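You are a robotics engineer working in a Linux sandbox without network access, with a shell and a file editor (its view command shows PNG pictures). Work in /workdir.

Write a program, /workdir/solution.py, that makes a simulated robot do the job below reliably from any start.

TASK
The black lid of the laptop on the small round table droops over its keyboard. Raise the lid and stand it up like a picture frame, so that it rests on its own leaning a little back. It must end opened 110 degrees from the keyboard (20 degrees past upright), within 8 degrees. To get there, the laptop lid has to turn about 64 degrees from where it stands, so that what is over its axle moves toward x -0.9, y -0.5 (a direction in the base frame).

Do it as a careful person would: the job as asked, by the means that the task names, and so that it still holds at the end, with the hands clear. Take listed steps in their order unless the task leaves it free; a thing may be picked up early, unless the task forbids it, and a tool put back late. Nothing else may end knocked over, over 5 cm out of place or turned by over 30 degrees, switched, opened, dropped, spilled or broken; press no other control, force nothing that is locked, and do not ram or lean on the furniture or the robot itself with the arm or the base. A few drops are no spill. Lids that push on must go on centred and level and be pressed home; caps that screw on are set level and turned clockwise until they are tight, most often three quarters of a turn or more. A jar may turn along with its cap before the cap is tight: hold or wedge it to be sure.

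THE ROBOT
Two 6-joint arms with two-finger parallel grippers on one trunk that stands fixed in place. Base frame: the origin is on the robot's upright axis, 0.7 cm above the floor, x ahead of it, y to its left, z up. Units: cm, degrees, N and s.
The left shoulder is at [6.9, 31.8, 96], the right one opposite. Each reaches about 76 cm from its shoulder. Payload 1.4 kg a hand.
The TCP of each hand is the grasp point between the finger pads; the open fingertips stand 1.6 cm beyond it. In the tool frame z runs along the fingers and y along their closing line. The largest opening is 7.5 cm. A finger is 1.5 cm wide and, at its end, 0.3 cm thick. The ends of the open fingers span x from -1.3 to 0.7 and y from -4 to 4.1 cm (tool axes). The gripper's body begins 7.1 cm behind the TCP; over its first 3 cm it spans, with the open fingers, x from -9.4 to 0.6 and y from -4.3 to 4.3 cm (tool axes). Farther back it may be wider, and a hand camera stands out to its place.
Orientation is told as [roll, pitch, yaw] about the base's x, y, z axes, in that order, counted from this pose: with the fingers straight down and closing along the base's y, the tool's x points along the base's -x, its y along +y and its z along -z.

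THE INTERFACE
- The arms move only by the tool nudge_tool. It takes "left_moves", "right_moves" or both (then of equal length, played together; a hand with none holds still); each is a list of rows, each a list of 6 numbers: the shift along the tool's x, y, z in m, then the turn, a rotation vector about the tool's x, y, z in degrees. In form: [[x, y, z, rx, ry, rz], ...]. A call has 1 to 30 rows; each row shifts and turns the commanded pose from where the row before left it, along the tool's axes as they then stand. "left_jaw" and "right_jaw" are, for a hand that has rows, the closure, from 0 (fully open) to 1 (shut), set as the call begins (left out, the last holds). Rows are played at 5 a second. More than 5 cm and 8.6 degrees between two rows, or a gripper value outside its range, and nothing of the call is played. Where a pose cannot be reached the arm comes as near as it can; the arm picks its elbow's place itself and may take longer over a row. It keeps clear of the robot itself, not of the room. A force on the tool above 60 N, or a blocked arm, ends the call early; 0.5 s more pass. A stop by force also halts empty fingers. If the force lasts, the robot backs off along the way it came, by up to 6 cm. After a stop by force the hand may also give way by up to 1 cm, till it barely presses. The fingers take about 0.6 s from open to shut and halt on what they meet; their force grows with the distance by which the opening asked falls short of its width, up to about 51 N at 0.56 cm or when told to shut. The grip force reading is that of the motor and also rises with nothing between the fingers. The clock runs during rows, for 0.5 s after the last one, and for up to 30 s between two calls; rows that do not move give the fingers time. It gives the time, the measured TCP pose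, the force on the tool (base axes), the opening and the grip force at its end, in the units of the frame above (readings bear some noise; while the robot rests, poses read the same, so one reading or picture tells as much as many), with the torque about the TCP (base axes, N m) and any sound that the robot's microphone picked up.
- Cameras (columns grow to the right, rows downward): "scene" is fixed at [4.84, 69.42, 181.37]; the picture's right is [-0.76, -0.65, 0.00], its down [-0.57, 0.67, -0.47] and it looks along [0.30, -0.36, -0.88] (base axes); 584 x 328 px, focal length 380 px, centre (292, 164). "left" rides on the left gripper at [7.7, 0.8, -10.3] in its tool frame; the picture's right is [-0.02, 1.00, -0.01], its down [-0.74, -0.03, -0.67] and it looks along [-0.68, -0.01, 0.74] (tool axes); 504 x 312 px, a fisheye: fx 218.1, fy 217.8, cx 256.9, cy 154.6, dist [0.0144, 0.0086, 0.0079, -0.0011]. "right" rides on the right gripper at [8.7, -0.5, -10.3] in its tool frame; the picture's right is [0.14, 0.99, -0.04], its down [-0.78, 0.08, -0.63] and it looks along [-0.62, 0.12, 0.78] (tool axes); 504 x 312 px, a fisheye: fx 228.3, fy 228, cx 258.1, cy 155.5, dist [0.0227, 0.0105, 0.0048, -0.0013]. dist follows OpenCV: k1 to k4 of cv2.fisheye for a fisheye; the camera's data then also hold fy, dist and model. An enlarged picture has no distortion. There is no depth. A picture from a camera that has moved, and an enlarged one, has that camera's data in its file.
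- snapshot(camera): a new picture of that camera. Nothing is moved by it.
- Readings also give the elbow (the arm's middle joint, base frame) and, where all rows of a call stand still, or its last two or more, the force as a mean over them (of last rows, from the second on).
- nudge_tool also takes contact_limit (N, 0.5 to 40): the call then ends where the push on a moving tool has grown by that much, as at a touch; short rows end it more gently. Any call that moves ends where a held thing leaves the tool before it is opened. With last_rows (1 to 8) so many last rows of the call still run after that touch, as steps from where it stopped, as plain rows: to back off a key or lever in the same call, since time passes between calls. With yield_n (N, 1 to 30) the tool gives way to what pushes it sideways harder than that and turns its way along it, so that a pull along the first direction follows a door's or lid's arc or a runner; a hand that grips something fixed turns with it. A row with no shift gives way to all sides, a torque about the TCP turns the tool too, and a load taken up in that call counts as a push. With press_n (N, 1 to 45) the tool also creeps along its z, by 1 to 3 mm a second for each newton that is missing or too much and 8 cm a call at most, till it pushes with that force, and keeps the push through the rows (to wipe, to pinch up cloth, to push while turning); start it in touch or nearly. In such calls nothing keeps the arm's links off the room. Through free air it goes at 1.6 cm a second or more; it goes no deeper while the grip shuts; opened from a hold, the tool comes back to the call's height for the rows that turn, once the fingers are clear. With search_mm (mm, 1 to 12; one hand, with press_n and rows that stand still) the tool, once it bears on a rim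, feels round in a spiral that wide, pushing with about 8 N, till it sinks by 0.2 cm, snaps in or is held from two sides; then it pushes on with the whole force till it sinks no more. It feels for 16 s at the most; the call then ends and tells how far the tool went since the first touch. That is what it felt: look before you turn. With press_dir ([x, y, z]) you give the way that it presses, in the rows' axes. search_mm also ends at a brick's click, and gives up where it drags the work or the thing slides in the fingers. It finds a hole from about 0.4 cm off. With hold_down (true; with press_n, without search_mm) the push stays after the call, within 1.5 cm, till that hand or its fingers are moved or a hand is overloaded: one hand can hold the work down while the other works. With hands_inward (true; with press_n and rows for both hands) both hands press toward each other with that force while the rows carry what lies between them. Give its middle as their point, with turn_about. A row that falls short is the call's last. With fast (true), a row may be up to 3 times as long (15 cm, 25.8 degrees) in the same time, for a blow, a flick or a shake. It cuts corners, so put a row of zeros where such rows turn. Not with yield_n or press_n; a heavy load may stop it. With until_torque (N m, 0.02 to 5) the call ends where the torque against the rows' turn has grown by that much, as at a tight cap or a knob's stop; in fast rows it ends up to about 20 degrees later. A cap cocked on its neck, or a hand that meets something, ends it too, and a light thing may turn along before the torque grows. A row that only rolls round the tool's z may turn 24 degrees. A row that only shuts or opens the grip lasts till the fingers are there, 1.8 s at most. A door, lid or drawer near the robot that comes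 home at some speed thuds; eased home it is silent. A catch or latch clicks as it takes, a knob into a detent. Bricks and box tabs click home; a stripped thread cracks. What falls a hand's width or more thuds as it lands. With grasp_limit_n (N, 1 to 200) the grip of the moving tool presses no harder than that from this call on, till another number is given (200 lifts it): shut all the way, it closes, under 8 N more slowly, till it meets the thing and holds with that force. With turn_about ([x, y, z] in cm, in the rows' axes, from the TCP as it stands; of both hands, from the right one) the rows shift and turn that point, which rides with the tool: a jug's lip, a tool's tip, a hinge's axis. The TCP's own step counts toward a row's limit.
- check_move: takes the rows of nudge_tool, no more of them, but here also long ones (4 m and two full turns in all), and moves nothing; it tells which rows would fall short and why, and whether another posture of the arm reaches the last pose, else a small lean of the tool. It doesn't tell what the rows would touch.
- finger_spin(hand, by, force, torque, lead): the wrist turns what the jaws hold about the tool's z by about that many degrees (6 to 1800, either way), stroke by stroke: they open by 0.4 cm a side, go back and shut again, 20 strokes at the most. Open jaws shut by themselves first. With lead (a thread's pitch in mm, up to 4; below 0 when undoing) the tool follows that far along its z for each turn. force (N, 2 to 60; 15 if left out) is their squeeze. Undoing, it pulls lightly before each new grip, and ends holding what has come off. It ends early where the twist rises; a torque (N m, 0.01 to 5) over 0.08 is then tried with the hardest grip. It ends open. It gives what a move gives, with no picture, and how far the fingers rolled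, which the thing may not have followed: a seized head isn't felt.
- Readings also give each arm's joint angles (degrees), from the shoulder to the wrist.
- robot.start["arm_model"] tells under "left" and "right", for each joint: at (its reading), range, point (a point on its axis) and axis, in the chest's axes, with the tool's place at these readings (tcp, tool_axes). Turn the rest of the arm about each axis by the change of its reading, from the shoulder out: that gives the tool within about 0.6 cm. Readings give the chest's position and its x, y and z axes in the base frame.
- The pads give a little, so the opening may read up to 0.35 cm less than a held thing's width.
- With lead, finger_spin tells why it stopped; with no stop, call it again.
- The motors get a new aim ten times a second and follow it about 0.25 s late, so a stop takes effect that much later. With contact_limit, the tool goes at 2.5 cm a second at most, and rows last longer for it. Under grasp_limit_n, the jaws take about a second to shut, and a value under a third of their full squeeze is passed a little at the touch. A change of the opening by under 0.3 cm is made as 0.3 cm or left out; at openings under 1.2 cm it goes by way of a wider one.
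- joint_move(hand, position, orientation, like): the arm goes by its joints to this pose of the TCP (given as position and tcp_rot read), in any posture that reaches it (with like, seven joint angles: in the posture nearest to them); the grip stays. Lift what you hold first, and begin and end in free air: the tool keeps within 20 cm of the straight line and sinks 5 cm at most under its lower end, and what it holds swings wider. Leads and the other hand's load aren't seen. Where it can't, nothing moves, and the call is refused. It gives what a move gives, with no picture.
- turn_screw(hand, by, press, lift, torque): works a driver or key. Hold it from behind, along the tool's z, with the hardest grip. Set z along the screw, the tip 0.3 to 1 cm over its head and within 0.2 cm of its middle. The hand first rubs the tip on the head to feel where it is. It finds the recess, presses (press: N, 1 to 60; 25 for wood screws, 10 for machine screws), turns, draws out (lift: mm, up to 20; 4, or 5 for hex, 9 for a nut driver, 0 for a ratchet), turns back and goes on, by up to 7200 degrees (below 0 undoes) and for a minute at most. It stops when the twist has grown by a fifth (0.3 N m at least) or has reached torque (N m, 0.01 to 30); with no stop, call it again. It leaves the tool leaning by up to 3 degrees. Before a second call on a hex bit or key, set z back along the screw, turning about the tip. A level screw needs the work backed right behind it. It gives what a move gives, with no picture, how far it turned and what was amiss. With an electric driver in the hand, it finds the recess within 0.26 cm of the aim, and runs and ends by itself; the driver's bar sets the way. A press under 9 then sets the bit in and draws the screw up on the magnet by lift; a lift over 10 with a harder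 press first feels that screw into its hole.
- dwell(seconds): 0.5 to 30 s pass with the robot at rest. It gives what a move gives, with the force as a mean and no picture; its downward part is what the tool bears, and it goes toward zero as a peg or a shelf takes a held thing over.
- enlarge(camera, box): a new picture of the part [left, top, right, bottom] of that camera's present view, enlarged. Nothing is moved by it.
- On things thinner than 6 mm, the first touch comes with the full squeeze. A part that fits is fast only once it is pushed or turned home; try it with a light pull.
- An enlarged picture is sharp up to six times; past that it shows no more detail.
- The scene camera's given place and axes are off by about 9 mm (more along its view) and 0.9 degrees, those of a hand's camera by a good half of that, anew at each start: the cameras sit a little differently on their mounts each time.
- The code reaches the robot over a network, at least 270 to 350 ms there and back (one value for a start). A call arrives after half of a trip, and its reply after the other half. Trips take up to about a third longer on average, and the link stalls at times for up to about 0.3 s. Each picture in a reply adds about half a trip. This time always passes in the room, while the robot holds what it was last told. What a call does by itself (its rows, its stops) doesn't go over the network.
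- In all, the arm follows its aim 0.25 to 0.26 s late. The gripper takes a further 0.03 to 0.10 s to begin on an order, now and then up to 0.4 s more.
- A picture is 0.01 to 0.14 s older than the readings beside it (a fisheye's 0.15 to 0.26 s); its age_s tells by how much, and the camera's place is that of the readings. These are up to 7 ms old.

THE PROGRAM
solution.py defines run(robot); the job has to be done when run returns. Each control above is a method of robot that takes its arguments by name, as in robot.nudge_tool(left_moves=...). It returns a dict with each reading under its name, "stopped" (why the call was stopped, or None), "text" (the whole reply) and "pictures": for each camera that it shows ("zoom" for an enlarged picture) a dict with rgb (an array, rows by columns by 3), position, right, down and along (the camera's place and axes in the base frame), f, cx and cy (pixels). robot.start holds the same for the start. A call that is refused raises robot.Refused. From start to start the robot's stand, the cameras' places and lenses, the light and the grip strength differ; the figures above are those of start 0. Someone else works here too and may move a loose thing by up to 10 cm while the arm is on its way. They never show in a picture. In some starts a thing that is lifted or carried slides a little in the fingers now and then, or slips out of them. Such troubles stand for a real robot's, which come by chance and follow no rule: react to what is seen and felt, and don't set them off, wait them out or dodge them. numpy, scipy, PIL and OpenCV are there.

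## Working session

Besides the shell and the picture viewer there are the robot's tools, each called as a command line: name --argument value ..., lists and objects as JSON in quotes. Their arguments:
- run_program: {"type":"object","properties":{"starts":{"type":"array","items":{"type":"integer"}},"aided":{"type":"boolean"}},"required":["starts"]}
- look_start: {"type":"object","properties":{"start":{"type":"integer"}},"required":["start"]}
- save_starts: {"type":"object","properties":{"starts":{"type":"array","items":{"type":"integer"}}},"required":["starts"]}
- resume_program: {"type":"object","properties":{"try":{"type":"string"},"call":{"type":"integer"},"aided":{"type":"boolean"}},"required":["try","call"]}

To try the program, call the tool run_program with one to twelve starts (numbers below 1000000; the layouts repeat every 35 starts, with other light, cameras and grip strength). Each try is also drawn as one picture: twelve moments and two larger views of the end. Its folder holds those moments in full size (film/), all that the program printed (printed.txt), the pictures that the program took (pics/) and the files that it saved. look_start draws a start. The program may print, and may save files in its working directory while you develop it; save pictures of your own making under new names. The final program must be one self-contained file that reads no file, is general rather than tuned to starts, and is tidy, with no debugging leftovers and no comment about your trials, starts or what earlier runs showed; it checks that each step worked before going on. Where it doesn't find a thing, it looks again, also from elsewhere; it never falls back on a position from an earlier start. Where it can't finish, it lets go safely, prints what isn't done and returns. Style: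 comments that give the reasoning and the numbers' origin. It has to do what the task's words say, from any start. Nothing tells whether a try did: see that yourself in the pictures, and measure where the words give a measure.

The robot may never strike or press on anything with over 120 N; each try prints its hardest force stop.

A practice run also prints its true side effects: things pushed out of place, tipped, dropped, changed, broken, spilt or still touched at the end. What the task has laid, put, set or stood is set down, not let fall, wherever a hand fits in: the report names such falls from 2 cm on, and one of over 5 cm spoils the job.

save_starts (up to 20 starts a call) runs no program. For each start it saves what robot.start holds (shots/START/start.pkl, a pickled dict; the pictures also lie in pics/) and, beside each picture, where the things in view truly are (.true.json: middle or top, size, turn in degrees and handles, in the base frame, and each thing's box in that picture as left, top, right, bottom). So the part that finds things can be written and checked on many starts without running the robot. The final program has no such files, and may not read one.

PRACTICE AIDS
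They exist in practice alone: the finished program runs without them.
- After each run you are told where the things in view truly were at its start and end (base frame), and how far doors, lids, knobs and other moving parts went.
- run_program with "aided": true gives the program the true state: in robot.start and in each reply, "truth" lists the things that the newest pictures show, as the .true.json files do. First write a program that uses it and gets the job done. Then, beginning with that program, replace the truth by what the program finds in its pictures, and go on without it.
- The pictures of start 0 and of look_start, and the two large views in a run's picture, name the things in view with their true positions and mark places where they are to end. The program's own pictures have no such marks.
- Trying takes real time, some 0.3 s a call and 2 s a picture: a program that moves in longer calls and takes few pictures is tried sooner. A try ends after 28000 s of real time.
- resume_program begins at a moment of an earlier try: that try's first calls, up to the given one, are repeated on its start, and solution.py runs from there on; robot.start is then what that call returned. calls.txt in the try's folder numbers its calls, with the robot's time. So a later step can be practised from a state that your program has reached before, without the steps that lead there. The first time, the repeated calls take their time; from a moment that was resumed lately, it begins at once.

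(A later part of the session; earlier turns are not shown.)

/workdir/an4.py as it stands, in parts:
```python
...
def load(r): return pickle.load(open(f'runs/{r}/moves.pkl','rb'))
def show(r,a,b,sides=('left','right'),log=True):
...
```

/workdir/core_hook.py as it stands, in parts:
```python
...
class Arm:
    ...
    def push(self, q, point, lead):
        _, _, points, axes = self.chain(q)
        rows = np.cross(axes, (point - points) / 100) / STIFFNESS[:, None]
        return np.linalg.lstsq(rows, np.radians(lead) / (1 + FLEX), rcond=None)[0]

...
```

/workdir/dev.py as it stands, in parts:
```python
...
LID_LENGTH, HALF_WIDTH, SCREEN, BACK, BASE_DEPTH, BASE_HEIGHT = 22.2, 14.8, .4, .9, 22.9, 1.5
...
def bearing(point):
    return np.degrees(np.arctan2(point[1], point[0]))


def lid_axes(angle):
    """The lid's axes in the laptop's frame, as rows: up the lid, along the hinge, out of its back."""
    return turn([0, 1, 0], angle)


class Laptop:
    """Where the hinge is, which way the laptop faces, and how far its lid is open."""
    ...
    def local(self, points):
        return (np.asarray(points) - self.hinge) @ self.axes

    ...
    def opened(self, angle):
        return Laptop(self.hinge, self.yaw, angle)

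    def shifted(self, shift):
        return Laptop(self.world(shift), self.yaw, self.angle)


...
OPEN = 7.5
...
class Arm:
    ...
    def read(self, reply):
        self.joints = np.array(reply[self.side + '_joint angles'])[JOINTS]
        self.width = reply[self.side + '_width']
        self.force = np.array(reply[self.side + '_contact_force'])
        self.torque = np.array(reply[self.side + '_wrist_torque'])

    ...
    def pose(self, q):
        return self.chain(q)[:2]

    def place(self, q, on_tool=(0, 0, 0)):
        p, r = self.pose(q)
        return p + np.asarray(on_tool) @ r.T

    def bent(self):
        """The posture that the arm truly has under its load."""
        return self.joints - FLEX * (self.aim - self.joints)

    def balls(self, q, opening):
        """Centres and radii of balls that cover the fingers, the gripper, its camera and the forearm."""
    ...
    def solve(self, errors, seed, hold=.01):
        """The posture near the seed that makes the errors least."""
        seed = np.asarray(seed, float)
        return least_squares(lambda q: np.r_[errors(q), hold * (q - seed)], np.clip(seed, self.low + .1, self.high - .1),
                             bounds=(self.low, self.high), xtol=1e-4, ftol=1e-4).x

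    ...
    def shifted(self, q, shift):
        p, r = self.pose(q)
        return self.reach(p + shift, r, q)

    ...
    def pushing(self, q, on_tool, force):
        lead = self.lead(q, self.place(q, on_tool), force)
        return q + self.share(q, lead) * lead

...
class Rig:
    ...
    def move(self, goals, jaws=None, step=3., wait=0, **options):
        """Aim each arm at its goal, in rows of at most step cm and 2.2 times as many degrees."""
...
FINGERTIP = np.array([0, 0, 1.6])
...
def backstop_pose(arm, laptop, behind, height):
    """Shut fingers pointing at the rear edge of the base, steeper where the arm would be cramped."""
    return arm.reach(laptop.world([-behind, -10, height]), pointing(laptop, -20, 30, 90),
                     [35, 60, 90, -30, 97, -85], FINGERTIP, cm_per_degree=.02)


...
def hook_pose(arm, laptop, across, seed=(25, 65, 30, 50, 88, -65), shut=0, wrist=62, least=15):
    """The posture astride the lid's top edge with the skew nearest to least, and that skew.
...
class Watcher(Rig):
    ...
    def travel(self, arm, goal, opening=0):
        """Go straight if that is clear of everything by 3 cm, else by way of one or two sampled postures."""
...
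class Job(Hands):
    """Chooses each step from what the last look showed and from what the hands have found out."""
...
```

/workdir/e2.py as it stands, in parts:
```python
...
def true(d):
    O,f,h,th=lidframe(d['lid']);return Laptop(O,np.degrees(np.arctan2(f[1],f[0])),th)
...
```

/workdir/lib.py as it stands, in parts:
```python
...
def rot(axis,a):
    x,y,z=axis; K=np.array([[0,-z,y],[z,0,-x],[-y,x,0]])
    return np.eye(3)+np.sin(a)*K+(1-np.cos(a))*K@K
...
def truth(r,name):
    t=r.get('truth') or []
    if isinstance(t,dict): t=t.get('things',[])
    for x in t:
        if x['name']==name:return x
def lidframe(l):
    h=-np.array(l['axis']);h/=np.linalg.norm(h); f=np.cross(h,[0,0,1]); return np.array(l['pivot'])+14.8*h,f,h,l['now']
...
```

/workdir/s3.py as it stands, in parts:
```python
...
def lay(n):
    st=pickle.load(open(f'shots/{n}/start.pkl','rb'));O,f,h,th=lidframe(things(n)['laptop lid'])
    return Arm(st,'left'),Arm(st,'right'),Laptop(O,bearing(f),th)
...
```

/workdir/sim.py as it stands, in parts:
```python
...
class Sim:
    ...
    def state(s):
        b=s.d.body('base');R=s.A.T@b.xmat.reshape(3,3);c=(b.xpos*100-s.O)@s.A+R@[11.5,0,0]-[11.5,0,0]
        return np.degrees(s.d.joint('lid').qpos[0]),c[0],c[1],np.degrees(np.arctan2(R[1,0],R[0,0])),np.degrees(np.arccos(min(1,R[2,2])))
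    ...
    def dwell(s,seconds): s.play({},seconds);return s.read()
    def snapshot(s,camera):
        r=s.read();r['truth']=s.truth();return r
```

```bash
cd /workdir && cat > s4.py <<'E'
from s3 import *
def side(arm,L,radius,seed,d=-15):
    A=lid_axes(L.angle);edge=[radius,-HALF_WIDTH+1.2,.65]@A
    def errors(q):
        p,r=arm.pose(q);R=A@L.axes.T@r
        return np.r_[3*(L.local(p)-edge),30*(R[:,1]-[0,0,1]),3*(R[0,2]-np.sin(np.radians(d)))]
    q=arm.solve(errors,seed,.01);p,r=arm.pose(q);R=A@L.axes.T@r
    return q,np.degrees(np.arccos(R[2,1])),np.degrees(np.arctan2(R[0,2],R[1,2]))
for n in(34,33,11,8,5,21,22):
    l,r,L=lay(n);q=[5,70,45,-30,25,25];o=''
    for a in np.arange(46,101,3):
        q,sk,d=side(r,L.opened(a),18,q)
        if a in(46,58,70,82,94):o+=f'|{a}: {q[2:]} s{sk:.0f} d{d:.0f}'
        if a==94:q94=q
    print(n,o.replace('.  ',' ').replace('. ',' '))
    o=''
    for ac in(-2,-5,-8):
        o+=f' ac{ac}: skew '+' '.join('%.0f'%hook_pose(l,L.opened(a),ac,shut=1,least=0)[1] for a in(80,90,100,110))
        ql,s=hook_pose(l,L.opened(94),ac,least=0);c,ra=l.balls(ql,7.5);c2,r2=r.balls(q94,.5)
        o+=' clear %.1f'%(np.linalg.norm(c[:,None]-c2,axis=2)-ra[:,None]-r2).min()
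    print('   ',o,'x',(l.pose(ql)[1][:,0]@L.axes*10),'z',(l.pose(ql)[1][:,2]@L.axes*10))
E
python s4.py
```

```text
34 |46: [ 24 -59 24 71.] s2 d17|58: [ 47 -40 10 38.] s0 d1|70: [63 -6 10 -7.] s0 d-5|82: [ 65 30 18 -47.] s0 d-15|94: [ 92  8 22 -49.] s0 d-16
     ac-2: skew 43 29 15 2 clear 5.0 ac-5: skew 45 31 17 4 clear 2.3 ac-8: skew 48 33 19 6 clear -0.3 x [ 1. 10. -2.] z [ 4. -2. -9.]
33 |46: [ 24 -53 18 68.] s2 d12|58: [ 50 -52 10 48.] s0 d3|70: [ 73 -63 10 37.] s0 d3|82: [ 86 -21 10 -13.] s0 d-4|94: [ 90 15 20 -52.] s0 d-15
     ac-2: skew 47 32 18 5 clear 5.2 ac-5: skew 49 34 20 7 clear 2.5 ac-8: skew 51 36 22 9 clear -0.0 x [ 1. 10. -2.] z [ 5. -2. -8.]
11 |46: [ 54 -32 10 39.] s0 d-1|58: [65 -5 10 3.] s0 d-6|70: [ 64 33 16 -37.] s0 d-14|82: [ 87 17 20 -41.] s0 d-16|94: [108 -2 24 -43.] s0 d-16
     ac-2: skew 44 30 16 3 clear 5.0 ac-5: skew 46 31 17 4 clear 2.2 ac-8: skew 48 33 19 6 clear -0.4 x [ 1. 10. -2.] z [ 4. -2. -9.]
8 |46: [ 53 -74 10 74.] s0 d7|58: [ 75 -80 10 60.] s2 d7|70: [ 94 -80 10 42.] s3 d5|82: [109 -80 10 24.] s4 d3|94: [110 -4 10 -47.] s0 d-7
     ac-2: skew 53 38 23 9 clear 7.0 ac-5: skew 56 40 25 11 clear 4.5 ac-8: skew 57 43 28 14 clear 2.1 x [ 2.  9. -3.] z [ 5. -3. -8.]
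5 |46: [ 50 -40 10 46.] s0 d1|58: [ 71 -42 10 30.] s0 d-0|70: [ 67 22 13 -30.] s0 d-10|82: [ 82 22 19 -45.] s0 d-16|94: [105  2 23 -46.] s0 d-16
     ac-2: skew 32 21 9 -2 clear 4.9 ac-5: skew 33 22 10 -1 clear 2.1 ac-8: skew 35 23 12 1 clear -0.4 x [ 1. 10. -2.] z [ 3. -2. -9.]
21 |46: [ 77 -80 10 68.] s2 d7|58: [ 93 -80 10 52.] s4 d6|70: [108 -80 10 36.] s5 d5|82: [121 -80 10 20.] s5 d3|94: [112 19 16 -64.] s0 d-14
     ac-2: skew 44 30 17 5 clear 5.7 ac-5: skew 46 32 19 7 clear 3.1 ac-8: skew 48 34 21 9 clear 0.6 x [ 1. 10. -2.] z [ 5. -3. -8.]
22 |46: [ 75 -80 10 68.] s2 d7|58: [ 93 -80 10 51.] s3 d6|70: [107 -80 10 34.] s5 d4|82: [121 -80 10 18.] s5 d2|94: [115 13 16 -62.] s0 d-13
     ac-2: skew 46 31 18 5 clear 5.7 ac-5: skew 49 34 20 7 clear 3.1 ac-8: skew 51 37 22 10 clear 0.7 x [ 1. 10. -2.] z [ 5. -3. -8.]
```

```bash
cd /workdir && cat > exp7.py <<'E'
import sys; sys.path.insert(0,'/workdir')
import numpy as np, dev
from dev import *
from lib import truth, lidframe
def side_pose(arm,L,seed,radius=18,d=-15):
    A=lid_axes(L.angle);edge=[radius,-HALF_WIDTH+1.2,.65]@A
    def errors(q):
        p,r=arm.pose(q);R=A@L.axes.T@r
        return np.r_[3*(L.local(p)-edge),30*(R[:,1]-[0,0,1]),3*(R[0,2]-np.sin(np.radians(d)))]
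    return arm.solve(errors,seed,.01)
def swing(j,end,say=print):
    left,right,L=j.left,j.right,j.laptop
    q=side_pose(right,L,[0,70,45,20,15,0]);rot=right.pose(q)[1]
    j.travel(right,right.shifted(q,-7*rot[:,2]),OPEN)
    back=backstop_pose(left,L,0,-1.4)
    j.travel(left,backstop_pose(left,L,4,4))
    for h in(0,-2.5): j.move({left:backstop_pose(left,L,2.5,h)},step=1.5)
    j.move({right:q,left:back},step=1.5)
    j.move({right:q},{right:2},wait=1);j.move({right:q},{right:0},wait=5,grasp_limit_n=40)
    felt=lambda:bearing(L.local(right.place(right.bent()))[::2])
    off=felt()-L.angle;force=0;up=np.arange(L.angle,end,3);trail=[]
    for a in up:
        q=side_pose(right,L.opened(a),q);al,hi,no=lid_axes(a);push=force*no-np.interp(a,[60,90],[3,10])*al
        g={right:right.pushing(q,[0,0,0],L.axes@push),left:left.pushing(back,FINGERTIP,L.axes@[max(2,-push[0]-3),0,-4])};trail.append(g)
        j.move(g,step=1.5)
        lag=a+off-felt();force=np.clip(force+.6*lag,0,10)
        say('a%.0f F%.0f lag%.0f w%.1f'%(a,force,lag,right.width),(right.aim-right.joints).round(0),right.joints[3:].round(0))
    j.robot.dwell(seconds=10);j.top=j.robot.snapshot(camera='scene')
    for g in trail[::-1]: j.move(g,step=1.5)
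    j.move({right:right.aim,left:backstop_pose(left,L,3,0)},{right:OPEN},wait=2)
    j.move({right:right.shifted(right.aim,-7*rot[:,2]),left:backstop_pose(left,L,5,4)})
def run(robot):
    j=Job(robot);O,f,h,th=lidframe(truth(robot.start,'laptop lid'));j.laptop=j.home=Laptop(O,bearing(f),th)
    lines=[];swing(j,99,lambda *a:lines.append(' '.join(map(str,a))));open('log.txt','w').write('\n'.join(lines))
    for r in(j.top,robot.snapshot(camera='scene')):
        print(' '.join(f"{n[:9]} {((np.array(truth(r,n)['centre'])-truth(robot.start,n)['centre'])@j.home.axes).round(0)}" for n in('laptop','usb cable','usb adapter') if truth(r,n) and truth(robot.start,n)),truth(r,'laptop lid')['now'])
if __name__=='__main__':
    from sim import *
    for n,kw in eval(sys.argv[1]):
        s=Sim(n,**kw);dev.find_table=lambda p:s.O;j=Job(s);j.laptop=j.home=dev.Laptop(s.O,bearing(s.A[:,0]),s.th0);k=[0]
        def say(*a):
            k[0]+=1
            if k[0]%3==0:print(*a,'th %.1f d(%.1f %.1f) yaw %.1f tilt %.1f '%s.state())
        swing(j,99,say);print(s.show(),{k:round(v) for k,v in s.hits.items()})
E
python exp7.py "[(33,dict(tau=4,mut=.2,mu=.2,pad=.4)),(22,dict(tau=4,mut=.5))]"
```

```text
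a52 F5 lag5 w0.5 [ 1. -0.  1. -2. -7. -2.] [-40.  13.  56.] th 45.7 d(0.3 -0.1) yaw -2.3 tilt 1.2 
a61 F10 lag2 w0.5 [ 2. -1.  1. -1. -9.  0.] [-54.  10.  48.] th 45.7 d(-0.7 0.3) yaw 0.2 tilt 13.6 
a70 F9 lag1 w0.7 [  2. -15.  23.  28. -11. -38.] [-88.  11.  77.] th 45.7 d(-2.3 0.8) yaw 5.2 tilt 22.1 Traceback (most recent call last):
  File "/workdir/exp7.py", line 44, in <module>
    swing(j,99,say);print(s.show(),{k:round(v) for k,v in s.hits.items()})
    ~~~~~^^^^^^^^^^
  File "/workdir/exp7.py", line 25, in swing
    j.move(g,step=1.5)
    ~~~~~~^^^^^^^^^^^^
  File "/workdir/dev.py", line 432, in move
    raise Halted(reply['stopped'] or 'the arms went slack')
dev.Halted: stopped (right hand): the arm was blocked
```

```bash
cd /workdir && python - <<'E'
s=open('exp7.py').read()
a=s.index('def side_pose');b=s.index('def swing')
s=s[:a]+'''PAD=np.array([-.3,-1.5,-1.2])
def side_pose(arm,L,seed,radius=18,d=-25):
    A=lid_axes(L.angle);edge=[radius,-HALF_WIDTH,SCREEN]@A
    def errors(q):
        p,r=arm.pose(q);R=A@L.axes.T@r
        return np.r_[3*(L.local(p+r@PAD)-edge),30*R[0,1],10*R[1,1],3*(R[0,2]-np.sin(np.radians(d))),.5*max(0,28-q[4])]
    return arm.solve(errors,seed,.01)
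'''+s[b:]
s=s.replace("j.move({right:q},{right:2},wait=1);j.move({right:q},{right:0},wait=5,grasp_limit_n=40)","j.move({right:q},{right:3},wait=1)").replace("right.place(right.bent())","right.place(right.bent(),PAD)").replace("right.pushing(q,[0,0,0]","right.pushing(q,PAD").replace("-np.interp(a,[60,90],[3,10])*al","+.3*force*hi").replace("off=felt()-L.angle","off=0").replace("[0,70,45,20,15,0]","[0,70,45,0,30,0]")
open('exp7.py','w').write(s)
E
python exp7.py "[(33,dict(tau=4,mut=.2,mu=.2,pad=.4)),(22,dict(tau=4,mut=.5)),(34,dict(tau=.6,mut=.5))]"
```

```text
a52 F3 lag4 w3.0 [ 1. -2.  0. -3. -2.  0.] [-77.  29.  70.] th 45.7 d(-0.0 -0.0) yaw -0.0 tilt 0.0 
a61 F7 lag0 w3.0 [ 2. -2.  0. -4. -3.  1.] [-79.  26.  55.] th 45.7 d(-0.5 0.9) yaw -0.4 tilt 12.7 
a70 F6 lag-1 w3.0 [ 2. -2.  1. -3. -4.  0.] [-79.  26.  41.] th 45.7 d(-1.2 0.9) yaw -0.2 tilt 21.5 
a79 F5 lag-0 w3.0 [ 2. -1.  1. -2. -4.  0.] [-79.  26.  28.] th 45.7 d(-1.8 0.9) yaw -0.4 tilt 30.0 
a88 F0 lag-10 w3.0 [ 1. -1. -1.  0.  0. -0.] [ 37.  24. -53.] th 45.6 d(1.9 1.2) yaw 0.7 tilt 0.0 
a97 F0 lag-0 w3.0 [ 1. -1.  1. -0.  0. -0.] [ 24.  30. -59.] th 45.6 d(1.9 1.2) yaw 0.7 tilt 0.0 
th 45.6 d(2.8 1.6) yaw 3.5 tilt 0.0  {('leftf1', 'table'): 16, ('leftf0', 'base'): 19, ('rightf1', 'lid'): 13, ('leftf0', 'lid'): 9}
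a68 F3 lag3 w3.0 [ 1. -1.  1.  3. -1. -0.] [ 68.  28. -64.] th 62.4 d(-0.1 -0.0) yaw -0.3 tilt 1.4 
a77 F4 lag0 w3.0 [ 2. -1.  1.  4. -2. -0.] [ 60.  28. -70.] th 62.4 d(-0.6 -0.0) yaw -0.1 tilt 12.1 
a86 F4 lag-0 w3.0 [ 1. -0.  1.  3. -1.  0.] [ 41.  27. -69.] th 62.4 d(-1.3 0.1) yaw 0.7 tilt 21.8 
a95 F3 lag-0 w3.0 [ 1. -0.  2.  3. -1.  1.] [ 24.  27. -67.] th 62.4 d(-2.2 0.3) yaw 1.7 tilt 31.3 
th 62.5 d(-0.1 -0.1) yaw -0.3 tilt 0.0  {('leftf1', 'table'): 15, ('rightf1', 'lid'): 5, ('leftf0', 'base'): 8, ('leftf0', 'lid'): 11}
a55 F3 lag2 w3.0 [ 1. -1.  1. -3. -3.  1.] [-78.  29.  64.] th 53.3 d(-0.1 -0.0) yaw -0.2 tilt 0.0 
a64 F4 lag0 w3.0 [ 2. -1.  1. -2. -3.  1.] [-80.  27.  49.] th 63.8 d(-0.1 -0.0) yaw -0.2 tilt 0.0 
a73 F4 lag-0 w3.0 [ 2. -1.  1. -1. -3.  1.] [-80.  26.  35.] th 73.0 d(-0.1 -0.0) yaw -0.2 tilt 0.0 
a82 F4 lag-0 w3.0 [ 2. -1.  1. -1. -3.  1.] [-80.  26.  22.] th 82.0 d(-0.1 -0.0) yaw -0.2 tilt 0.0 
a91 F0 lag-1 w3.0 [ 0. -1.  1.  1. -1. -0.] [ 28.  29. -56.] th 90.0 d(-0.0 -0.1) yaw -0.3 tilt 0.0 
th 60.7 d(0.0 -0.1) yaw -0.1 tilt 0.0  {('leftf1', 'table'): 15, ('leftf0', 'base'): 5, ('rightf1', 'lid'): 8, ('leftf0', 'lid'): 9, ('rightf0', 'lid'): 5}
```

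```bash
cd /workdir && python - <<'E'
s=open('exp7.py').read()
s=s.replace("10*R[1,1],3*(R[0,2]-np.sin(np.radians(d))),.5*max(0,28-q[4])]","1*R[1,1],3*(R[0,2]-np.sin(np.radians(d))),.5*max(0,28-q[4]),.1*max(0,45-q[2])]")
open('exp7.py','w').write(s)
E
python exp7.py "[(33,dict(tau=4,mut=.2,mu=.2,pad=.4)),(22,dict(tau=4,mut=.5)),(34,dict(tau=4,mut=.5))]" | cut -c1-150; cp exp7.py solution.py; sed -i "/^if __name__/,\$d" solution.py
```

```text
a52 F3 lag3 w3.0 [ 1. -1. -0.  1. -3.  0.] [28. 47.  1.] th 45.7 d(-0.0 0.0) yaw -0.0 tilt 0.0 
a61 F0 lag-2 w3.0 [-1. -0.  0.  0.  0. -0.] [ 36.  38. -14.] th 45.7 d(-0.0 1.4) yaw 0.0 tilt 0.0 
a70 F0 lag-1 w3.0 [-1. -1.  1.  0. -0. -0.] [ 47.  31. -34.] th 45.7 d(-0.0 1.4) yaw 0.0 tilt 0.0 
a79 F0 lag-0 w3.0 [-0. -1.  1.  0. -0. -0.] [ 55.  28. -54.] th 45.7 d(-0.0 1.4) yaw 0.0 tilt 0.0 
a88 F0 lag-0 w3.0 [ 1. -1.  1. -0. -0. -0.] [ 50.  28. -65.] th 45.7 d(-0.0 1.4) yaw 0.0 tilt 0.0 
a97 F0 lag-0 w3.0 [ 1. -1.  1. -0. -0. -0.] [ 40.  28. -72.] th 45.7 d(-0.0 1.4) yaw 0.0 tilt 0.0 
th 45.7 d(1.5 1.1) yaw 4.3 tilt 0.0  {('leftf1', 'table'): 4, ('leftf0', 'base'): 5, ('rightf1', 'lid'): 8}
a68 F3 lag4 w3.0 [ 1. -1.  1.  4. -2. -0.] [ 49.  29. -51.] th 62.4 d(-0.1 -0.0) yaw -0.3 tilt 1.0 
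a77 F4 lag0 w3.0 [ 2. -1.  1.  4. -2. -0.] [ 49.  28. -61.] th 62.4 d(-0.6 -0.0) yaw -0.1 tilt 12.1 
a86 F4 lag-0 w3.0 [ 1. -0.  2.  3. -1. -0.] [ 41.  27. -67.] th 62.4 d(-1.2 0.1) yaw 0.7 tilt 21.6 
a95 F3 lag-0 w3.0 [ 1. -0.  2.  3. -0. -0.] [ 31.  27. -72.] th 62.4 d(-2.2 0.3) yaw 1.7 tilt 31.3 
th 62.4 d(-0.1 -0.0) yaw -0.3 tilt 0.0  {('leftf1', 'table'): 15, ('rightf1', 'lid'): 7, ('leftf0', 'base'): 8, ('leftf0', 'lid'): 11}
a55 F4 lag4 w3.0 [ 1. -1. -0.  1. -4.  0.] [27. 47. -2.] th 48.7 d(-0.0 0.0) yaw -0.2 tilt 0.0 
a64 F7 lag0 w3.0 [ 3. -2.  0.  2. -7.  1.] [ 39.  37. -18.] th 48.7 d(-0.5 0.8) yaw 0.3 tilt 11.0 
a73 F6 lag-1 w3.0 [ 3. -1.  1.  4. -6.  0.] [ 50.  29. -40.] th 48.7 d(-1.3 1.0) yaw 0.7 tilt 20.8 
a82 F5 lag-1 w3.0 [ 2. -0.  1.  4. -3.  0.] [ 52.  28. -56.] th 48.7 d(-2.2 1.1) yaw 1.7 tilt 30.6 
a91 F4 lag-0 w3.0 [ 2. -0.  1.  3. -2.  0.] [ 43.  27. -66.] th 48.7 d(-3.3 1.3) yaw 2.9 tilt 39.6 
th 48.7 d(-0.1 0.9) yaw 0.1 tilt 0.0  {('leftf1', 'table'): 14, ('leftf0', 'base'): 6, ('rightf0', 'lid'): 0, ('rightf1', 'lid'): 11, ('leftf0', 'lid'
```

run_program --starts '[3,57,58,45,51,53]' --aided true

```text
start 3: the program ran to its end; ended at 62 s after 39 calls; force stops 0; side effects: cable plug was pushed out of place; picture: runs/040_start3/film.png
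truly, at the start (base frame, cm): laptop lid middle [58.7, -4.1, 85.5], turned to 60.4 degrees (shut 0.0, open 130.0); parts carton middle [57.6, 28.2, 78.8], turned 101.0 degrees; parts box lid middle [56.1, 18.8, 78.7], turned 89.0 degrees; adapter lead middle [58.3, -26.2, 74.3]; small parts box middle [56.1, 18.8, 76.4], turned 89.0 degrees; laptop cable plug middle [58.2, -20.1, 74.8], turned 164.0 degrees; usb adapter middle [62.6, -29.4, 71.1], turned 6.0 degrees; small screwdriver middle [34.7, -2.1, 74.8], turned 104.0 degrees; small screwdriver middle [27.8, 4.3, 74.8], turned -59.0 degrees; water bottle middle [71.2, 16.3, 87.6], turned 93.0 degrees; usb cable middle [69.6, -17.1, 74.9]; bottle cap middle [71.2, 16.3, 102.5], turned 93.0 degrees; laptop middle [64.9, -5.9, 74.8], turned 164.0 degrees
truly, at the end (base frame, cm): laptop lid middle [57.4, -3.8, 85.7], turned to 61.1 degrees (shut 0.0, open 130.0); small screwdriver middle [34.7, -2.1, 74.8], turned 104.0 degrees; laptop cable plug middle [56.6, -19.9, 75.2], turned 161.0 degrees; adapter lead middle [56.0, -26.0, 74.5]; laptop middle [64.0, -6.0, 75.2], turned 161.0 degrees; usb cable middle [67.0, -20.3, 74.9]; small screwdriver middle [27.8, 4.3, 74.8], turned -59.0 degrees; parts box lid middle [56.1, 18.8, 78.7], turned 89.0 degrees; small parts box middle [56.1, 18.8, 76.4], turned 89.0 degrees; water bottle middle [71.2, 16.3, 87.6], turned 93.0 degrees; parts carton middle [57.6, 28.2, 78.8], turned 101.0 degrees; bottle cap middle [71.2, 16.3, 102.5], turned 93.0 degrees
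truly, parts that move: laptop lid turns from 0 (shut) to 130 (open) degrees: 60.4 at the start, 60.4 to 61.1 on the way, 61.1 at the end
laptop [-2. -0.  5.] usb cable [-3. -2.  8.] usb adapt [-3. -0.  4.] 60.9
laptop [-1. -0.  0.] usb cable [-2. -4.  0.] usb adapt [-3. -2. -0.] 61.1

start 57: the program ran to its end; ended at 63 s after 39 calls; force stops 0; side effects: none; picture: runs/040_start57/film.png
truly, at the start (base frame, cm): laptop lid middle [57.5, -10.7, 85.1], turned to 62.4 degrees (shut 0.0, open 130.0); laptop cable plug middle [56.9, -26.7, 74.3], turned 163.0 degrees; adapter lead middle [56.8, -32.8, 73.8]; parts carton middle [61.2, 22.1, 78.3], turned 72.0 degrees; small screwdriver middle [29.2, -14.1, 74.1], turned 64.0 degrees; parts box lid middle [56.0, 12.2, 78.1], turned 98.0 degrees; small parts box middle [56.0, 12.2, 75.9], turned 98.0 degrees; usb adapter middle [61.0, -36.2, 70.6], turned 6.0 degrees; small screwdriver middle [32.2, 7.3, 74.1], turned -48.0 degrees; laptop middle [63.9, -12.7, 74.2], turned 163.0 degrees; usb cable middle [71.4, -24.0, 73.8]; water bottle middle [72.0, 7.0, 87.1], turned 27.0 degrees; bottle cap middle [72.0, 7.0, 101.9], turned 27.0 degrees
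truly, at the end (base frame, cm): laptop lid middle [57.3, -10.6, 85.2], turned to 63.0 degrees (shut 0.0, open 130.0); laptop cable plug middle [56.8, -26.7, 74.4], turned 162.0 degrees; small screwdriver middle [29.2, -14.1, 74.1], turned 64.0 degrees; laptop middle [64.0, -12.8, 74.4], turned 162.0 degrees; adapter lead middle [56.2, -32.8, 73.8]; small screwdriver middle [32.2, 7.3, 74.1], turned -48.0 degrees; usb cable middle [71.2, -27.2, 72.2]; parts box lid middle [56.0, 12.2, 78.1], turned 98.0 degrees; small parts box middle [56.0, 12.2, 75.9], turned 98.0 degrees; water bottle middle [72.0, 7.0, 87.1], turned 27.0 degrees; usb plug middle [80.6, -14.4, 73.9], turned 95.0 degrees; parts carton middle [61.2, 22.1, 78.3], turned 72.0 degrees; bottle cap middle [72.0, 7.0, 101.9], turned 27.0 degrees
truly, parts that move: laptop lid turns from 0 (shut) to 130 (open) degrees: 62.4 at the start, 62.4 to 63 on the way, 63 at the end; laptop power key slides from 0 (shut) to 1 (open) mm: -0 at the start, -0 to -0 on the way, -0 at the end
laptop [-2.  0.  7.] usb cable [-1. -3.  6.] 62.7
laptop [ 0. -0.  0.] usb cable [ 1. -3. -2.] 63.0

start 58: the program ran to its end; ended at 75 s after 47 calls; force stops 0; side effects: cable plug was pushed out of place; picture: runs/040_start58/film.png
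truly, at the start (base frame, cm): laptop lid middle [60.1, -1.8, 83.6], turned to 48.0 degrees (shut 0.0, open 130.0); parts carton middle [55.0, 30.7, 78.4], turned 114.0 degrees; parts box lid middle [53.0, 20.0, 78.1], turned 101.0 degrees; small parts box middle [53.0, 20.0, 75.8], turned 101.0 degrees; adapter lead middle [60.9, -23.4, 73.7]; laptop cable plug middle [59.9, -17.4, 74.2], turned 173.0 degrees; small screwdriver middle [33.5, -2.2, 74.1], turned 146.0 degrees; small screwdriver middle [29.2, 7.1, 74.1], turned -43.0 degrees; water bottle middle [68.7, 19.2, 87.0], turned 142.0 degrees; bottle cap middle [68.7, 19.2, 101.9], turned 142.0 degrees; laptop middle [64.4, -2.3, 74.2], turned 173.0 degrees; usb cable middle [72.3, -11.6, 74.0]
truly, at the end (base frame, cm): laptop lid middle [61.6, -0.9, 83.9], turned to 48.5 degrees (shut 0.0, open 130.0); small screwdriver middle [33.5, -2.2, 74.1], turned 146.0 degrees; laptop cable plug middle [63.1, -16.4, 74.5], turned 178.0 degrees; adapter lead middle [64.2, -22.4, 73.8]; laptop middle [66.3, -1.1, 74.6], turned 178.0 degrees; small screwdriver middle [29.2, 7.1, 74.1], turned -43.0 degrees; usb adapter middle [68.0, -24.7, 69.5], turned 9.0 degrees; usb cable middle [75.2, -12.2, 73.8]; parts box lid middle [53.0, 20.0, 78.1], turned 101.0 degrees; small parts box middle [53.0, 20.0, 75.8], turned 101.0 degrees; water bottle middle [68.7, 19.2, 87.0], turned 142.0 degrees; parts carton middle [55.0, 30.7, 78.4], turned 114.0 degrees; bottle cap middle [68.7, 19.2, 101.9], turned 142.0 degrees
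truly, parts that move: laptop lid turns from 0 (shut) to 130 (open) degrees: 48 at the start, 48 to 48.6 on the way, 48.5 at the end
laptop [-4.  1.  8.] usb cable [-6. -1. 13.] 48.4
laptop [2. 1. 0.] usb cable [ 3. -0. -0.] 48.5

start 45: the program ran to its end; ended at 70 s after 45 calls; force stops 0; side effects: none; picture: runs/040_start45/film.png
truly, at the start (base frame, cm): laptop lid middle [63.5, 1.9, 84.4], turned to 51.0 degrees (shut 0.0, open 130.0); parts carton middle [53.9, 34.1, 78.6], turned 126.0 degrees; parts box lid middle [56.4, 24.5, 78.6], turned 101.0 degrees; small parts box middle [56.4, 24.5, 76.3], turned 101.0 degrees; small screwdriver middle [31.6, 15.4, 74.5], turned -86.0 degrees; adapter lead middle [65.2, -19.7, 74.2]; small screwdriver middle [38.2, 3.6, 74.5], turned 146.0 degrees; water bottle middle [72.3, 26.3, 87.5], turned 123.0 degrees; bottle cap middle [72.3, 26.3, 102.3], turned 123.0 degrees; laptop middle [68.3, 1.4, 74.6], turned 174.0 degrees
truly, at the end (base frame, cm): laptop lid middle [64.9, 2.1, 84.3], turned to 50.2 degrees (shut 0.0, open 130.0); small screwdriver middle [38.2, 3.6, 74.5], turned 146.0 degrees; laptop cable plug middle [65.9, -13.5, 74.7], turned 176.0 degrees; adapter lead middle [66.7, -19.5, 74.1]; laptop middle [69.6, 1.7, 74.6], turned 176.0 degrees; usb adapter middle [70.5, -22.1, 70.1], turned 8.0 degrees; usb cable middle [81.3, -7.6, 73.5]; small screwdriver middle [31.6, 15.4, 74.5], turned -86.0 degrees; parts box lid middle [56.4, 24.5, 78.6], turned 101.0 degrees; small parts box middle [56.4, 24.5, 76.3], turned 101.0 degrees; usb plug middle [86.1, 9.8, 74.3], turned 146.0 degrees; water bottle middle [72.3, 26.3, 87.5], turned 123.0 degrees; parts carton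 middle [53.9, 34.1, 78.6], turned 126.0 degrees; bottle cap middle [72.3, 26.3, 102.3], turned 123.0 degrees
truly, parts that move: laptop lid turns from 0 (shut) to 130 (open) degrees: 51 at the start, 50.2 to 51 on the way, 50.2 at the end
laptop [0. 1. 0.] 50.6
laptop [1. 0. 0.] 50.2

start 51: the program ran to its end; ended at 66 s after 39 calls; force stops 0; side effects: none; picture: runs/040_start51/film.png
truly, at the start (base frame, cm): laptop lid middle [63.4, -2.0, 84.5], turned to 61.0 degrees (shut 0.0, open 130.0); parts carton middle [55.9, 29.8, 78.0], turned 131.0 degrees; parts box lid middle [58.1, 19.6, 77.7], turned 104.0 degrees; small parts box middle [58.1, 19.6, 75.4], turned 104.0 degrees; small screwdriver middle [38.1, 11.0, 73.7], turned -33.0 degrees; small screwdriver middle [38.0, -2.8, 73.7], turned 144.0 degrees; adapter lead middle [65.8, -23.9, 73.3]; laptop cable plug middle [64.9, -17.8, 73.8], turned 171.0 degrees; water bottle middle [75.8, 18.2, 86.6], turned 66.0 degrees; bottle cap middle [75.8, 18.2, 101.5], turned 66.0 degrees; usb cable middle [76.7, -14.4, 73.7]; laptop middle [69.8, -2.9, 73.8], turned 171.0 degrees
truly, at the end (base frame, cm): laptop lid middle [63.6, -1.5, 84.6], turned to 61.7 degrees (shut 0.0, open 130.0); small screwdriver middle [38.0, -2.8, 73.7], turned 144.0 degrees; laptop cable plug middle [64.9, -17.4, 73.8], turned 170.0 degrees; laptop middle [70.1, -2.6, 73.8], turned 170.0 degrees; adapter lead middle [65.6, -23.6, 73.5]; small screwdriver middle [38.1, 11.0, 73.7], turned -33.0 degrees; usb adapter middle [70.1, -26.9, 70.4], turned 25.0 degrees; usb cable middle [77.3, -14.5, 73.5]; parts box lid middle [58.1, 19.6, 77.7], turned 104.0 degrees; small parts box middle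 [58.1, 19.6, 75.4], turned 104.0 degrees; usb plug middle [83.3, -2.4, 73.5], turned 90.0 degrees; water bottle middle [75.8, 18.2, 86.6], turned 66.0 degrees; parts carton middle [55.9, 29.8, 78.0], turned 131.0 degrees; bottle cap middle [75.8, 18.2, 101.5], turned 66.0 degrees
truly, parts that move: laptop lid turns from 0 (shut) to 130 (open) degrees: 61 at the start, 61 to 61.7 on the way, 61.7 at the end
laptop [-2.  1.  6.] usb cable [-3.  1. 11.] 61.4
laptop [0. 0. 0.] usb cable [ 1. -0. -0.] 61.7

start 53: the program ran to its end; ended at 76 s after 49 calls; force stops 0; side effects: none; picture: runs/040_start53/film.png
truly, at the start (base frame, cm): laptop lid middle [62.4, -5.1, 84.7], turned to 45.7 degrees (shut 0.0, open 130.0); parts carton middle [52.1, 27.0, 79.5], turned 127.0 degrees; parts box lid middle [56.8, 18.0, 79.5], turned 113.0 degrees; small parts box middle [56.8, 18.0, 77.2], turned 113.0 degrees; small screwdriver middle [32.4, -9.4, 75.5], turned 133.0 degrees; adapter lead middle [61.8, -26.6, 75.1]; laptop cable plug middle [61.1, -20.6, 75.6], turned 170.0 degrees; small screwdriver middle [31.4, 4.1, 75.5], turned -118.0 degrees; water bottle middle [72.8, 18.4, 88.4], turned 113.0 degrees; bottle cap middle [72.8, 18.4, 103.3], turned 113.0 degrees; usb cable middle [72.8, -17.0, 75.5]; laptop middle [66.4, -5.8, 75.6], turned 170.0 degrees
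truly, at the end (base frame, cm): laptop lid middle [64.1, -3.9, 84.8], turned to 47.0 degrees (shut 0.0, open 130.0); laptop cable plug middle [61.1, -19.2, 75.6], turned 163.0 degrees; adapter lead middle [60.8, -25.5, 75.5]; small screwdriver middle [32.4, -9.4, 75.5], turned 133.0 degrees; usb adapter middle [64.7, -30.1, 73.1], turned 23.0 degrees; usb cable middle [72.5, -19.5, 75.6]; laptop middle [68.1, -5.1, 75.6], turned 163.0 degrees; small screwdriver middle [31.4, 4.1, 75.5], turned -118.0 degrees; usb plug middle [80.3, -10.3, 75.3], turned 72.0 degrees; parts box lid middle [56.8, 18.0, 79.5], turned 113.0 degrees; small parts box middle [56.8, 18.0, 77.2], turned 113.0 degrees; parts carton middle [52.1, 27.0, 79.5], turned 127.0 degrees; water bottle middle [72.8, 18.4, 88.4], turned 113.0 degrees; bottle cap middle [72.8, 18.4, 103.3], turned 113.0 degrees
truly, parts that move: laptop lid turns from 0 (shut) to 130 (open) degrees: 45.7 at the start, 45.7 to 47 on the way, 47 at the end
laptop [-3.  1.  9.] usb cable [-6. -0. 15.] 46.5
laptop [2. 1. 0.] usb cable [ 0. -3.  0.] 47.0
```

```bash
cd /workdir && for d in runs/036* runs/039*; do echo -n "${d#runs/0??_start}: "; tail -1 $d/printed.txt | sed 's/ err.*//' | cut -c1-260; done; grep -n -A22 -m1 straddled runs/039_start45/log.txt | cut -c1-150
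```

```text
0: T35 46(0 0)0|L-0 46(0 0)0|46(-8 0)-4|L+1 46(-8 0)-4|46(-15 -1)-9|P 110(-16 -1)-9|G 110(-16 -1)-9|110(-2 -2)-2|
12: T52 62(0 0)0|W 62(-1 0)0|D+2 62(-5 0)6|D-2 62(-11 -1)4|W 63(-11 -1)3|P 109(-12 -1)3|G 109(-12 -1)3|109(-3 -2)-4|
3: T24 60(0 0)0|W 64(0 0)-1|P 64(0 0)1|D-2 63(-8 -1)4|D-6 63(-12 -1)5|P 113(-12 -1)5|G 113(-12 -1)5|113(0 0)1|
9: T0 64(0 0)0|L-0 64(0 0)0|85(0 0)0|G 85(0 0)0|108(-2 0)0|
34: T23 49(0 0)0|W 55(0 0)1|R-0 55(0 0)1|R-6 55(0 0)1|54(-3 -2)-9|D+2 54(-8 0)3|D-2 54(-13 1)7|W 65(-13 1)7|P 69(-13 1)7|P 110(-13 1)8|G 110(-13 1)8|109(-2 1)1|
42: T0 46(0 0)0|L-2 46(0 0)0|14(-20 2)-2|W 13(-20 2)-2|D-2 12(-20 2)-2|D-2 10(-24 2)-5|W 12(-26 4)-6|P 12(-26 4)-6|P 11(-26 4)-8|P 94(-26 4)-9|P 94(-26 4)-9|P 94(-26 4)-9|P 94(-26 4)-9|P 94(-26 4)-9|P 94(-26 4)-9|P 94(-26 4)-9|P 94(-26 4)-9|P 94(-26 4)-9|P 94(-26 
44: T14 64(0 0)0|L-2 64(0 0)0|64(-13 -1)1|L-2 64(-13 -1)1|64(-21 -2)2|P 103(-22 -2)5|P 106(-23 -2)5|G 106(-23 -2)5|106(-1 -1)-1|
45: T3 51(0 0)0|W 59(0 0)-4|D+0 58(-6 0)-2|D-3 58(-11 1)-3|W 59(-11 1)-3|P 60(-21 1)-6|P 60(-21 1)-6|P 60(-30 3)-5|P 60(-32 4)-10|P 60(-33 5)-14|P 60(-33 5)-13|P 59(-33 6)-12|P 59(-33 6)-12|P 59(-33 6)-12|P 59(-35 6)-15|P 59(-35 7)-15|P 58(-36 7)-14|P 58(-36 8)-12
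46: T10 46(0 0)0|W 71(1 0)2|P 95(1 0)2|P 113(1 0)2|
51: T37 61(0 0)0|W 61(0 0)1|D+2 60(-4 0)9|D-2 60(-10 -3)18|P 59(-9 -4)16|W 59(-9 -4)16|D-2 59(-9 -4)16|P 59(-9 -3)15|D-2 58(-13 -3)16|P 58(-13 -3)16|P 57(-13 -3)16|P 57(-13 -3)16|P 57(-13 -3)16|P 56(-13 -3)16|P 56(-11 -3)13|W 56(-11 -3)13|P 104(-13 -3)15|
53: T29 46(0 0)0|W 68(0 1)1|P 112(3 1)6|
54: T8 47(0 0)0|L-2 47(0 0)0|43(-8 -1)1|L-2 43(-8 -1)1|42(-15 -1)3|L-2 42(-15 -1)3|41(-21 -2)4|P 108(-21 -2)4|G 108(-21 -2)4|108(-2 0)0|
57: T0 62(0 0)0|W 63(0 0)-1|D+0 62(-6 0)3|D-6 61(-11 0)8|P 61(-12 0)10|P 60(-12 0)10|P 60(-12 0)10|P 60(-12 0)10|P 59(-12 0)10|P 59(-12 0)10|P 58(-12 0)10|P 57(-11 0)11|W 57(-11 0)11|P 57(-11 0)11|P 56(-11 0)12|P 55(-8 -2)12|D-2 54(-7 -2)9|D-2 53(-6 -2)8|D+0 53(-6
58: T11 48(0 0)0|W 57(0 0)-3|D-2 57(-7 0)-3|D-2 55(-12 0)-4|P 55(-19 0)-8|P 56(-26 1)-13|P 56(-31 5)-24|P 56(-27 6)-15|P 56(-27 6)-15|P 56(-27 6)-15|P 56(-27 6)-15|P 56(-41 11)8|P 56(-40 11)8|
68: T23 46(0 0)0|W 67(1 2)-1|P 71(-1 2)28|L-3 71(-1 2)28|70(-3 0)25|P 81(-4 1)27|D-8 80(-9 -2)41|P 91(-11 -3)53|P 91(-7 -2)53|D-8 91(-10 -4)60|D-8 91(-11 -6)62|P 91(-12 -5)64|P 91(-12 -3)64|P 91(-11 -2)63|D-8 91(-10 -2)63|D-8 91(-10 -2)64|D-8 91(-10 -1)65|P 91(-10
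69: T24 49(0 0)0|W 65(0 0)0|P 110(1 0)2|
56:straddled skew 53 est 58 r 221 w7.5 0.0 F [14. -7.  4.] [-4. -2. 28.]
57-pull j4 61 s 50 T 0 sh 100 est 58 r 220 f -4 h -9 z -5 w7.5 0.0 F [10. -4.  2.] [-3. -1. 30.]
58-pull j4 64 s 51 T 6 sh 100 est 58 r 221 f -5 h -9 z -5 w7.5 0.0 F [14. -6.  2.] [-6. -1. 31.]
59-pull j4 68 s 51 T 11 sh 100 est 58 r 221 f -5 h -9 z -6 w7.5 0.0 F [ 8. -1.  1.] [-6. -0. 30.]
60-pull j4 71 s 51 T 16 sh 100 est 59 r 220 f -2 h -9 z -5 w7.5 0.0 F [11. -1.  4.] [-7.  2. 29.]
61-pull j4 72 s 50 T 19 sh 100 est 62 r 216 f 3 h -8 z -5 w7.5 0.0 F [6. 3. 2.] [-7.  0. 30.]
62-pull j4 72 s 48 T 20 sh 100 est 63 r 213 f 8 h -8 z -5 w6.9 0.0 F [8. 3. 1.] [-4.  1. 28.]
63-pull j4 73 s 47 T 22 sh 100 est 66 r 210 f 10 h -9 z -6 w6.1 0.0 F [18. -4.  5.] [-6. -0. 28.]
64-pull j4 72 s 44 T 22 sh 100 est 70 r 209 f 13 h -9 z -6 w5.2 0.0 F [16. -4.  7.] [-4. -0. 29.]
65-pull j4 69 s 40 T 20 sh 100 est 72 r 210 f 14 h -9 z -6 w5.3 0.0 F [15. -2.  7.] [-4.  0. 28.]
66-pull j4 70 s 38 T 23 sh 100 est 73 r 209 f 15 h -9 z -5 w5.3 0.0 F [16. -4.  6.] [-3. -1. 27.]
67-pull j4 71 s 38 T 27 sh 100 est 74 r 209 f 16 h -9 z -5 w5.2 0.0 F [15. -3.  8.] [-5.  1. 28.]
68-pull j4 72 s 36 T 30 sh 100 est 76 r 208 f 19 h -9 z -6 w5.0 0.0 F [15. -2.  9.] [-5.  2. 28.]
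69-pull j4 71 s 34 T 32 sh 100 est 77 r 207 f 20 h -10 z -6 w4.9 0.0 F [16. -2.  9.] [-5. -0. 27.]
70-pull j4 71 s 33 T 35 sh 100 est 91 r 198 f 29 h -17 z -17 w4.2 0.0 F [1. 1. 9.] [-5.  2. 28.]
71-off  w7.5 0.0 F [ 3. -3.  1.] [-5.  1. 27.]
72-sight 60(-21 1)-6 err [-0.  -0.6 -0.2  0.2  0.7] shares [0.73 0.77]
73-off  w7.5 0.0 F [-1. -1. -1.] [ 4. -0.  1.]
74-sight 60(-21 1)-6 err [-0.2 -0.8 -0.2  0.2 -0.3] shares [0.58 0.68]
75-straddled skew 42 est 64 r 189 w7.5 0.0 F [ 3. -1.  0.] [ 2. -4. -0.]
76-pull j4 59 s 39 T 0 sh 100 est 66 r 198 f 28 h -11 z -3 w7.5 0.0 F [ 2. -1. -1.] [-8. -1. 31.]
77-pull j4 58 s 33 T 0 sh 100 est 68 r 207 f 27 h -10 z -3 w7.5 0.0 F [ 9. -4. -4.] [-6. -2. 31.]
78-pull j4 60 s 32 T 3 sh 100 est 69 r 213 f 29 h -11 z -4 w7.5 0.0 F [ 7. -1. -3.] [-7. -1. 31.]
```

```bash
cd /workdir && python - <<'E'
import json,glob,collections,numpy as np,dev
from geo import things,lidframe
D=collections.defaultdict(list)
for n in range(40):
    T={}
    for f in glob.glob(f'shots/{n}/pics/*.true.json'):
        J=json.load(open(f));J=J if isinstance(J,list) else J['things']
        for t in J:T[t['name']+(str(round(t['centre'][0])) if 'screw' in t['name'] else '')]=t
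    O,f,h,th=lidframe(T['laptop lid']);L=dev.Laptop(O,dev.bearing(f),th)
    for k,t in T.items(): D[k.rstrip('0123456789')].append(L.local(t['centre']))
for k,v in D.items(): print(k,len(v),np.min(v,0).round(0),np.median(v,0).round(0),np.max(v,0).round(0))
E
python -c "
from PIL import Image
im=Image.open('/workdir/runs/040_start3/film.png');print(im.size)"
```

```text
laptop lid 40 [ 4. -0.  8.] [ 6.  0. 10.] [ 8.  0. 10.]
parts carton 40 [-11.  29.   3.] [-5. 31.  3.] [ 2. 32.  4.]
parts box lid 40 [-4. 21.  3.] [-3. 21.  3.] [-2. 23.  3.]
small parts box 39 [-4. 21.  1.] [-3. 21.  1.] [-2. 23.  1.]
water bottle 40 [ 8. 21. 12.] [12. 23. 12.] [15. 27. 12.]
bottle cap 40 [ 8. 21. 27.] [12. 23. 27.] [15. 27. 27.]
small screwdriver 72 [-29. -11.  -1.] [-23.   0.  -1.] [-17.  12.  -1.]
supplies carton 8 [-18. -71. -14.] [-17. -71. -14.] [-17. -70. -14.]
laptop cable plug 14 [  9. -16.  -1.] [  9. -15.  -1.] [  9. -15.  -1.]
adapter lead 34 [ 11. -21.  -1.] [ 11. -21.  -1.] [ 11. -21.  -1.]
laptop 34 [11. -0. -1.] [12.  0. -1.] [12.  0. -1.]
usb cable 26 [ 19. -11.  -2.] [21. -9. -1.] [24. -7. -1.]
laptop power key 3 [ 3. 12.  0.] [ 4. 12.  0.] [ 4. 12.  0.]
usb adapter 11 [ 16. -23.  -4.] [ 16. -23.  -4.] [ 16. -23.  -4.]
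usb plug 1 [25.  4. -1.] [25.  4. -1.] [25.  4. -1.]
(1280, 1000)
```

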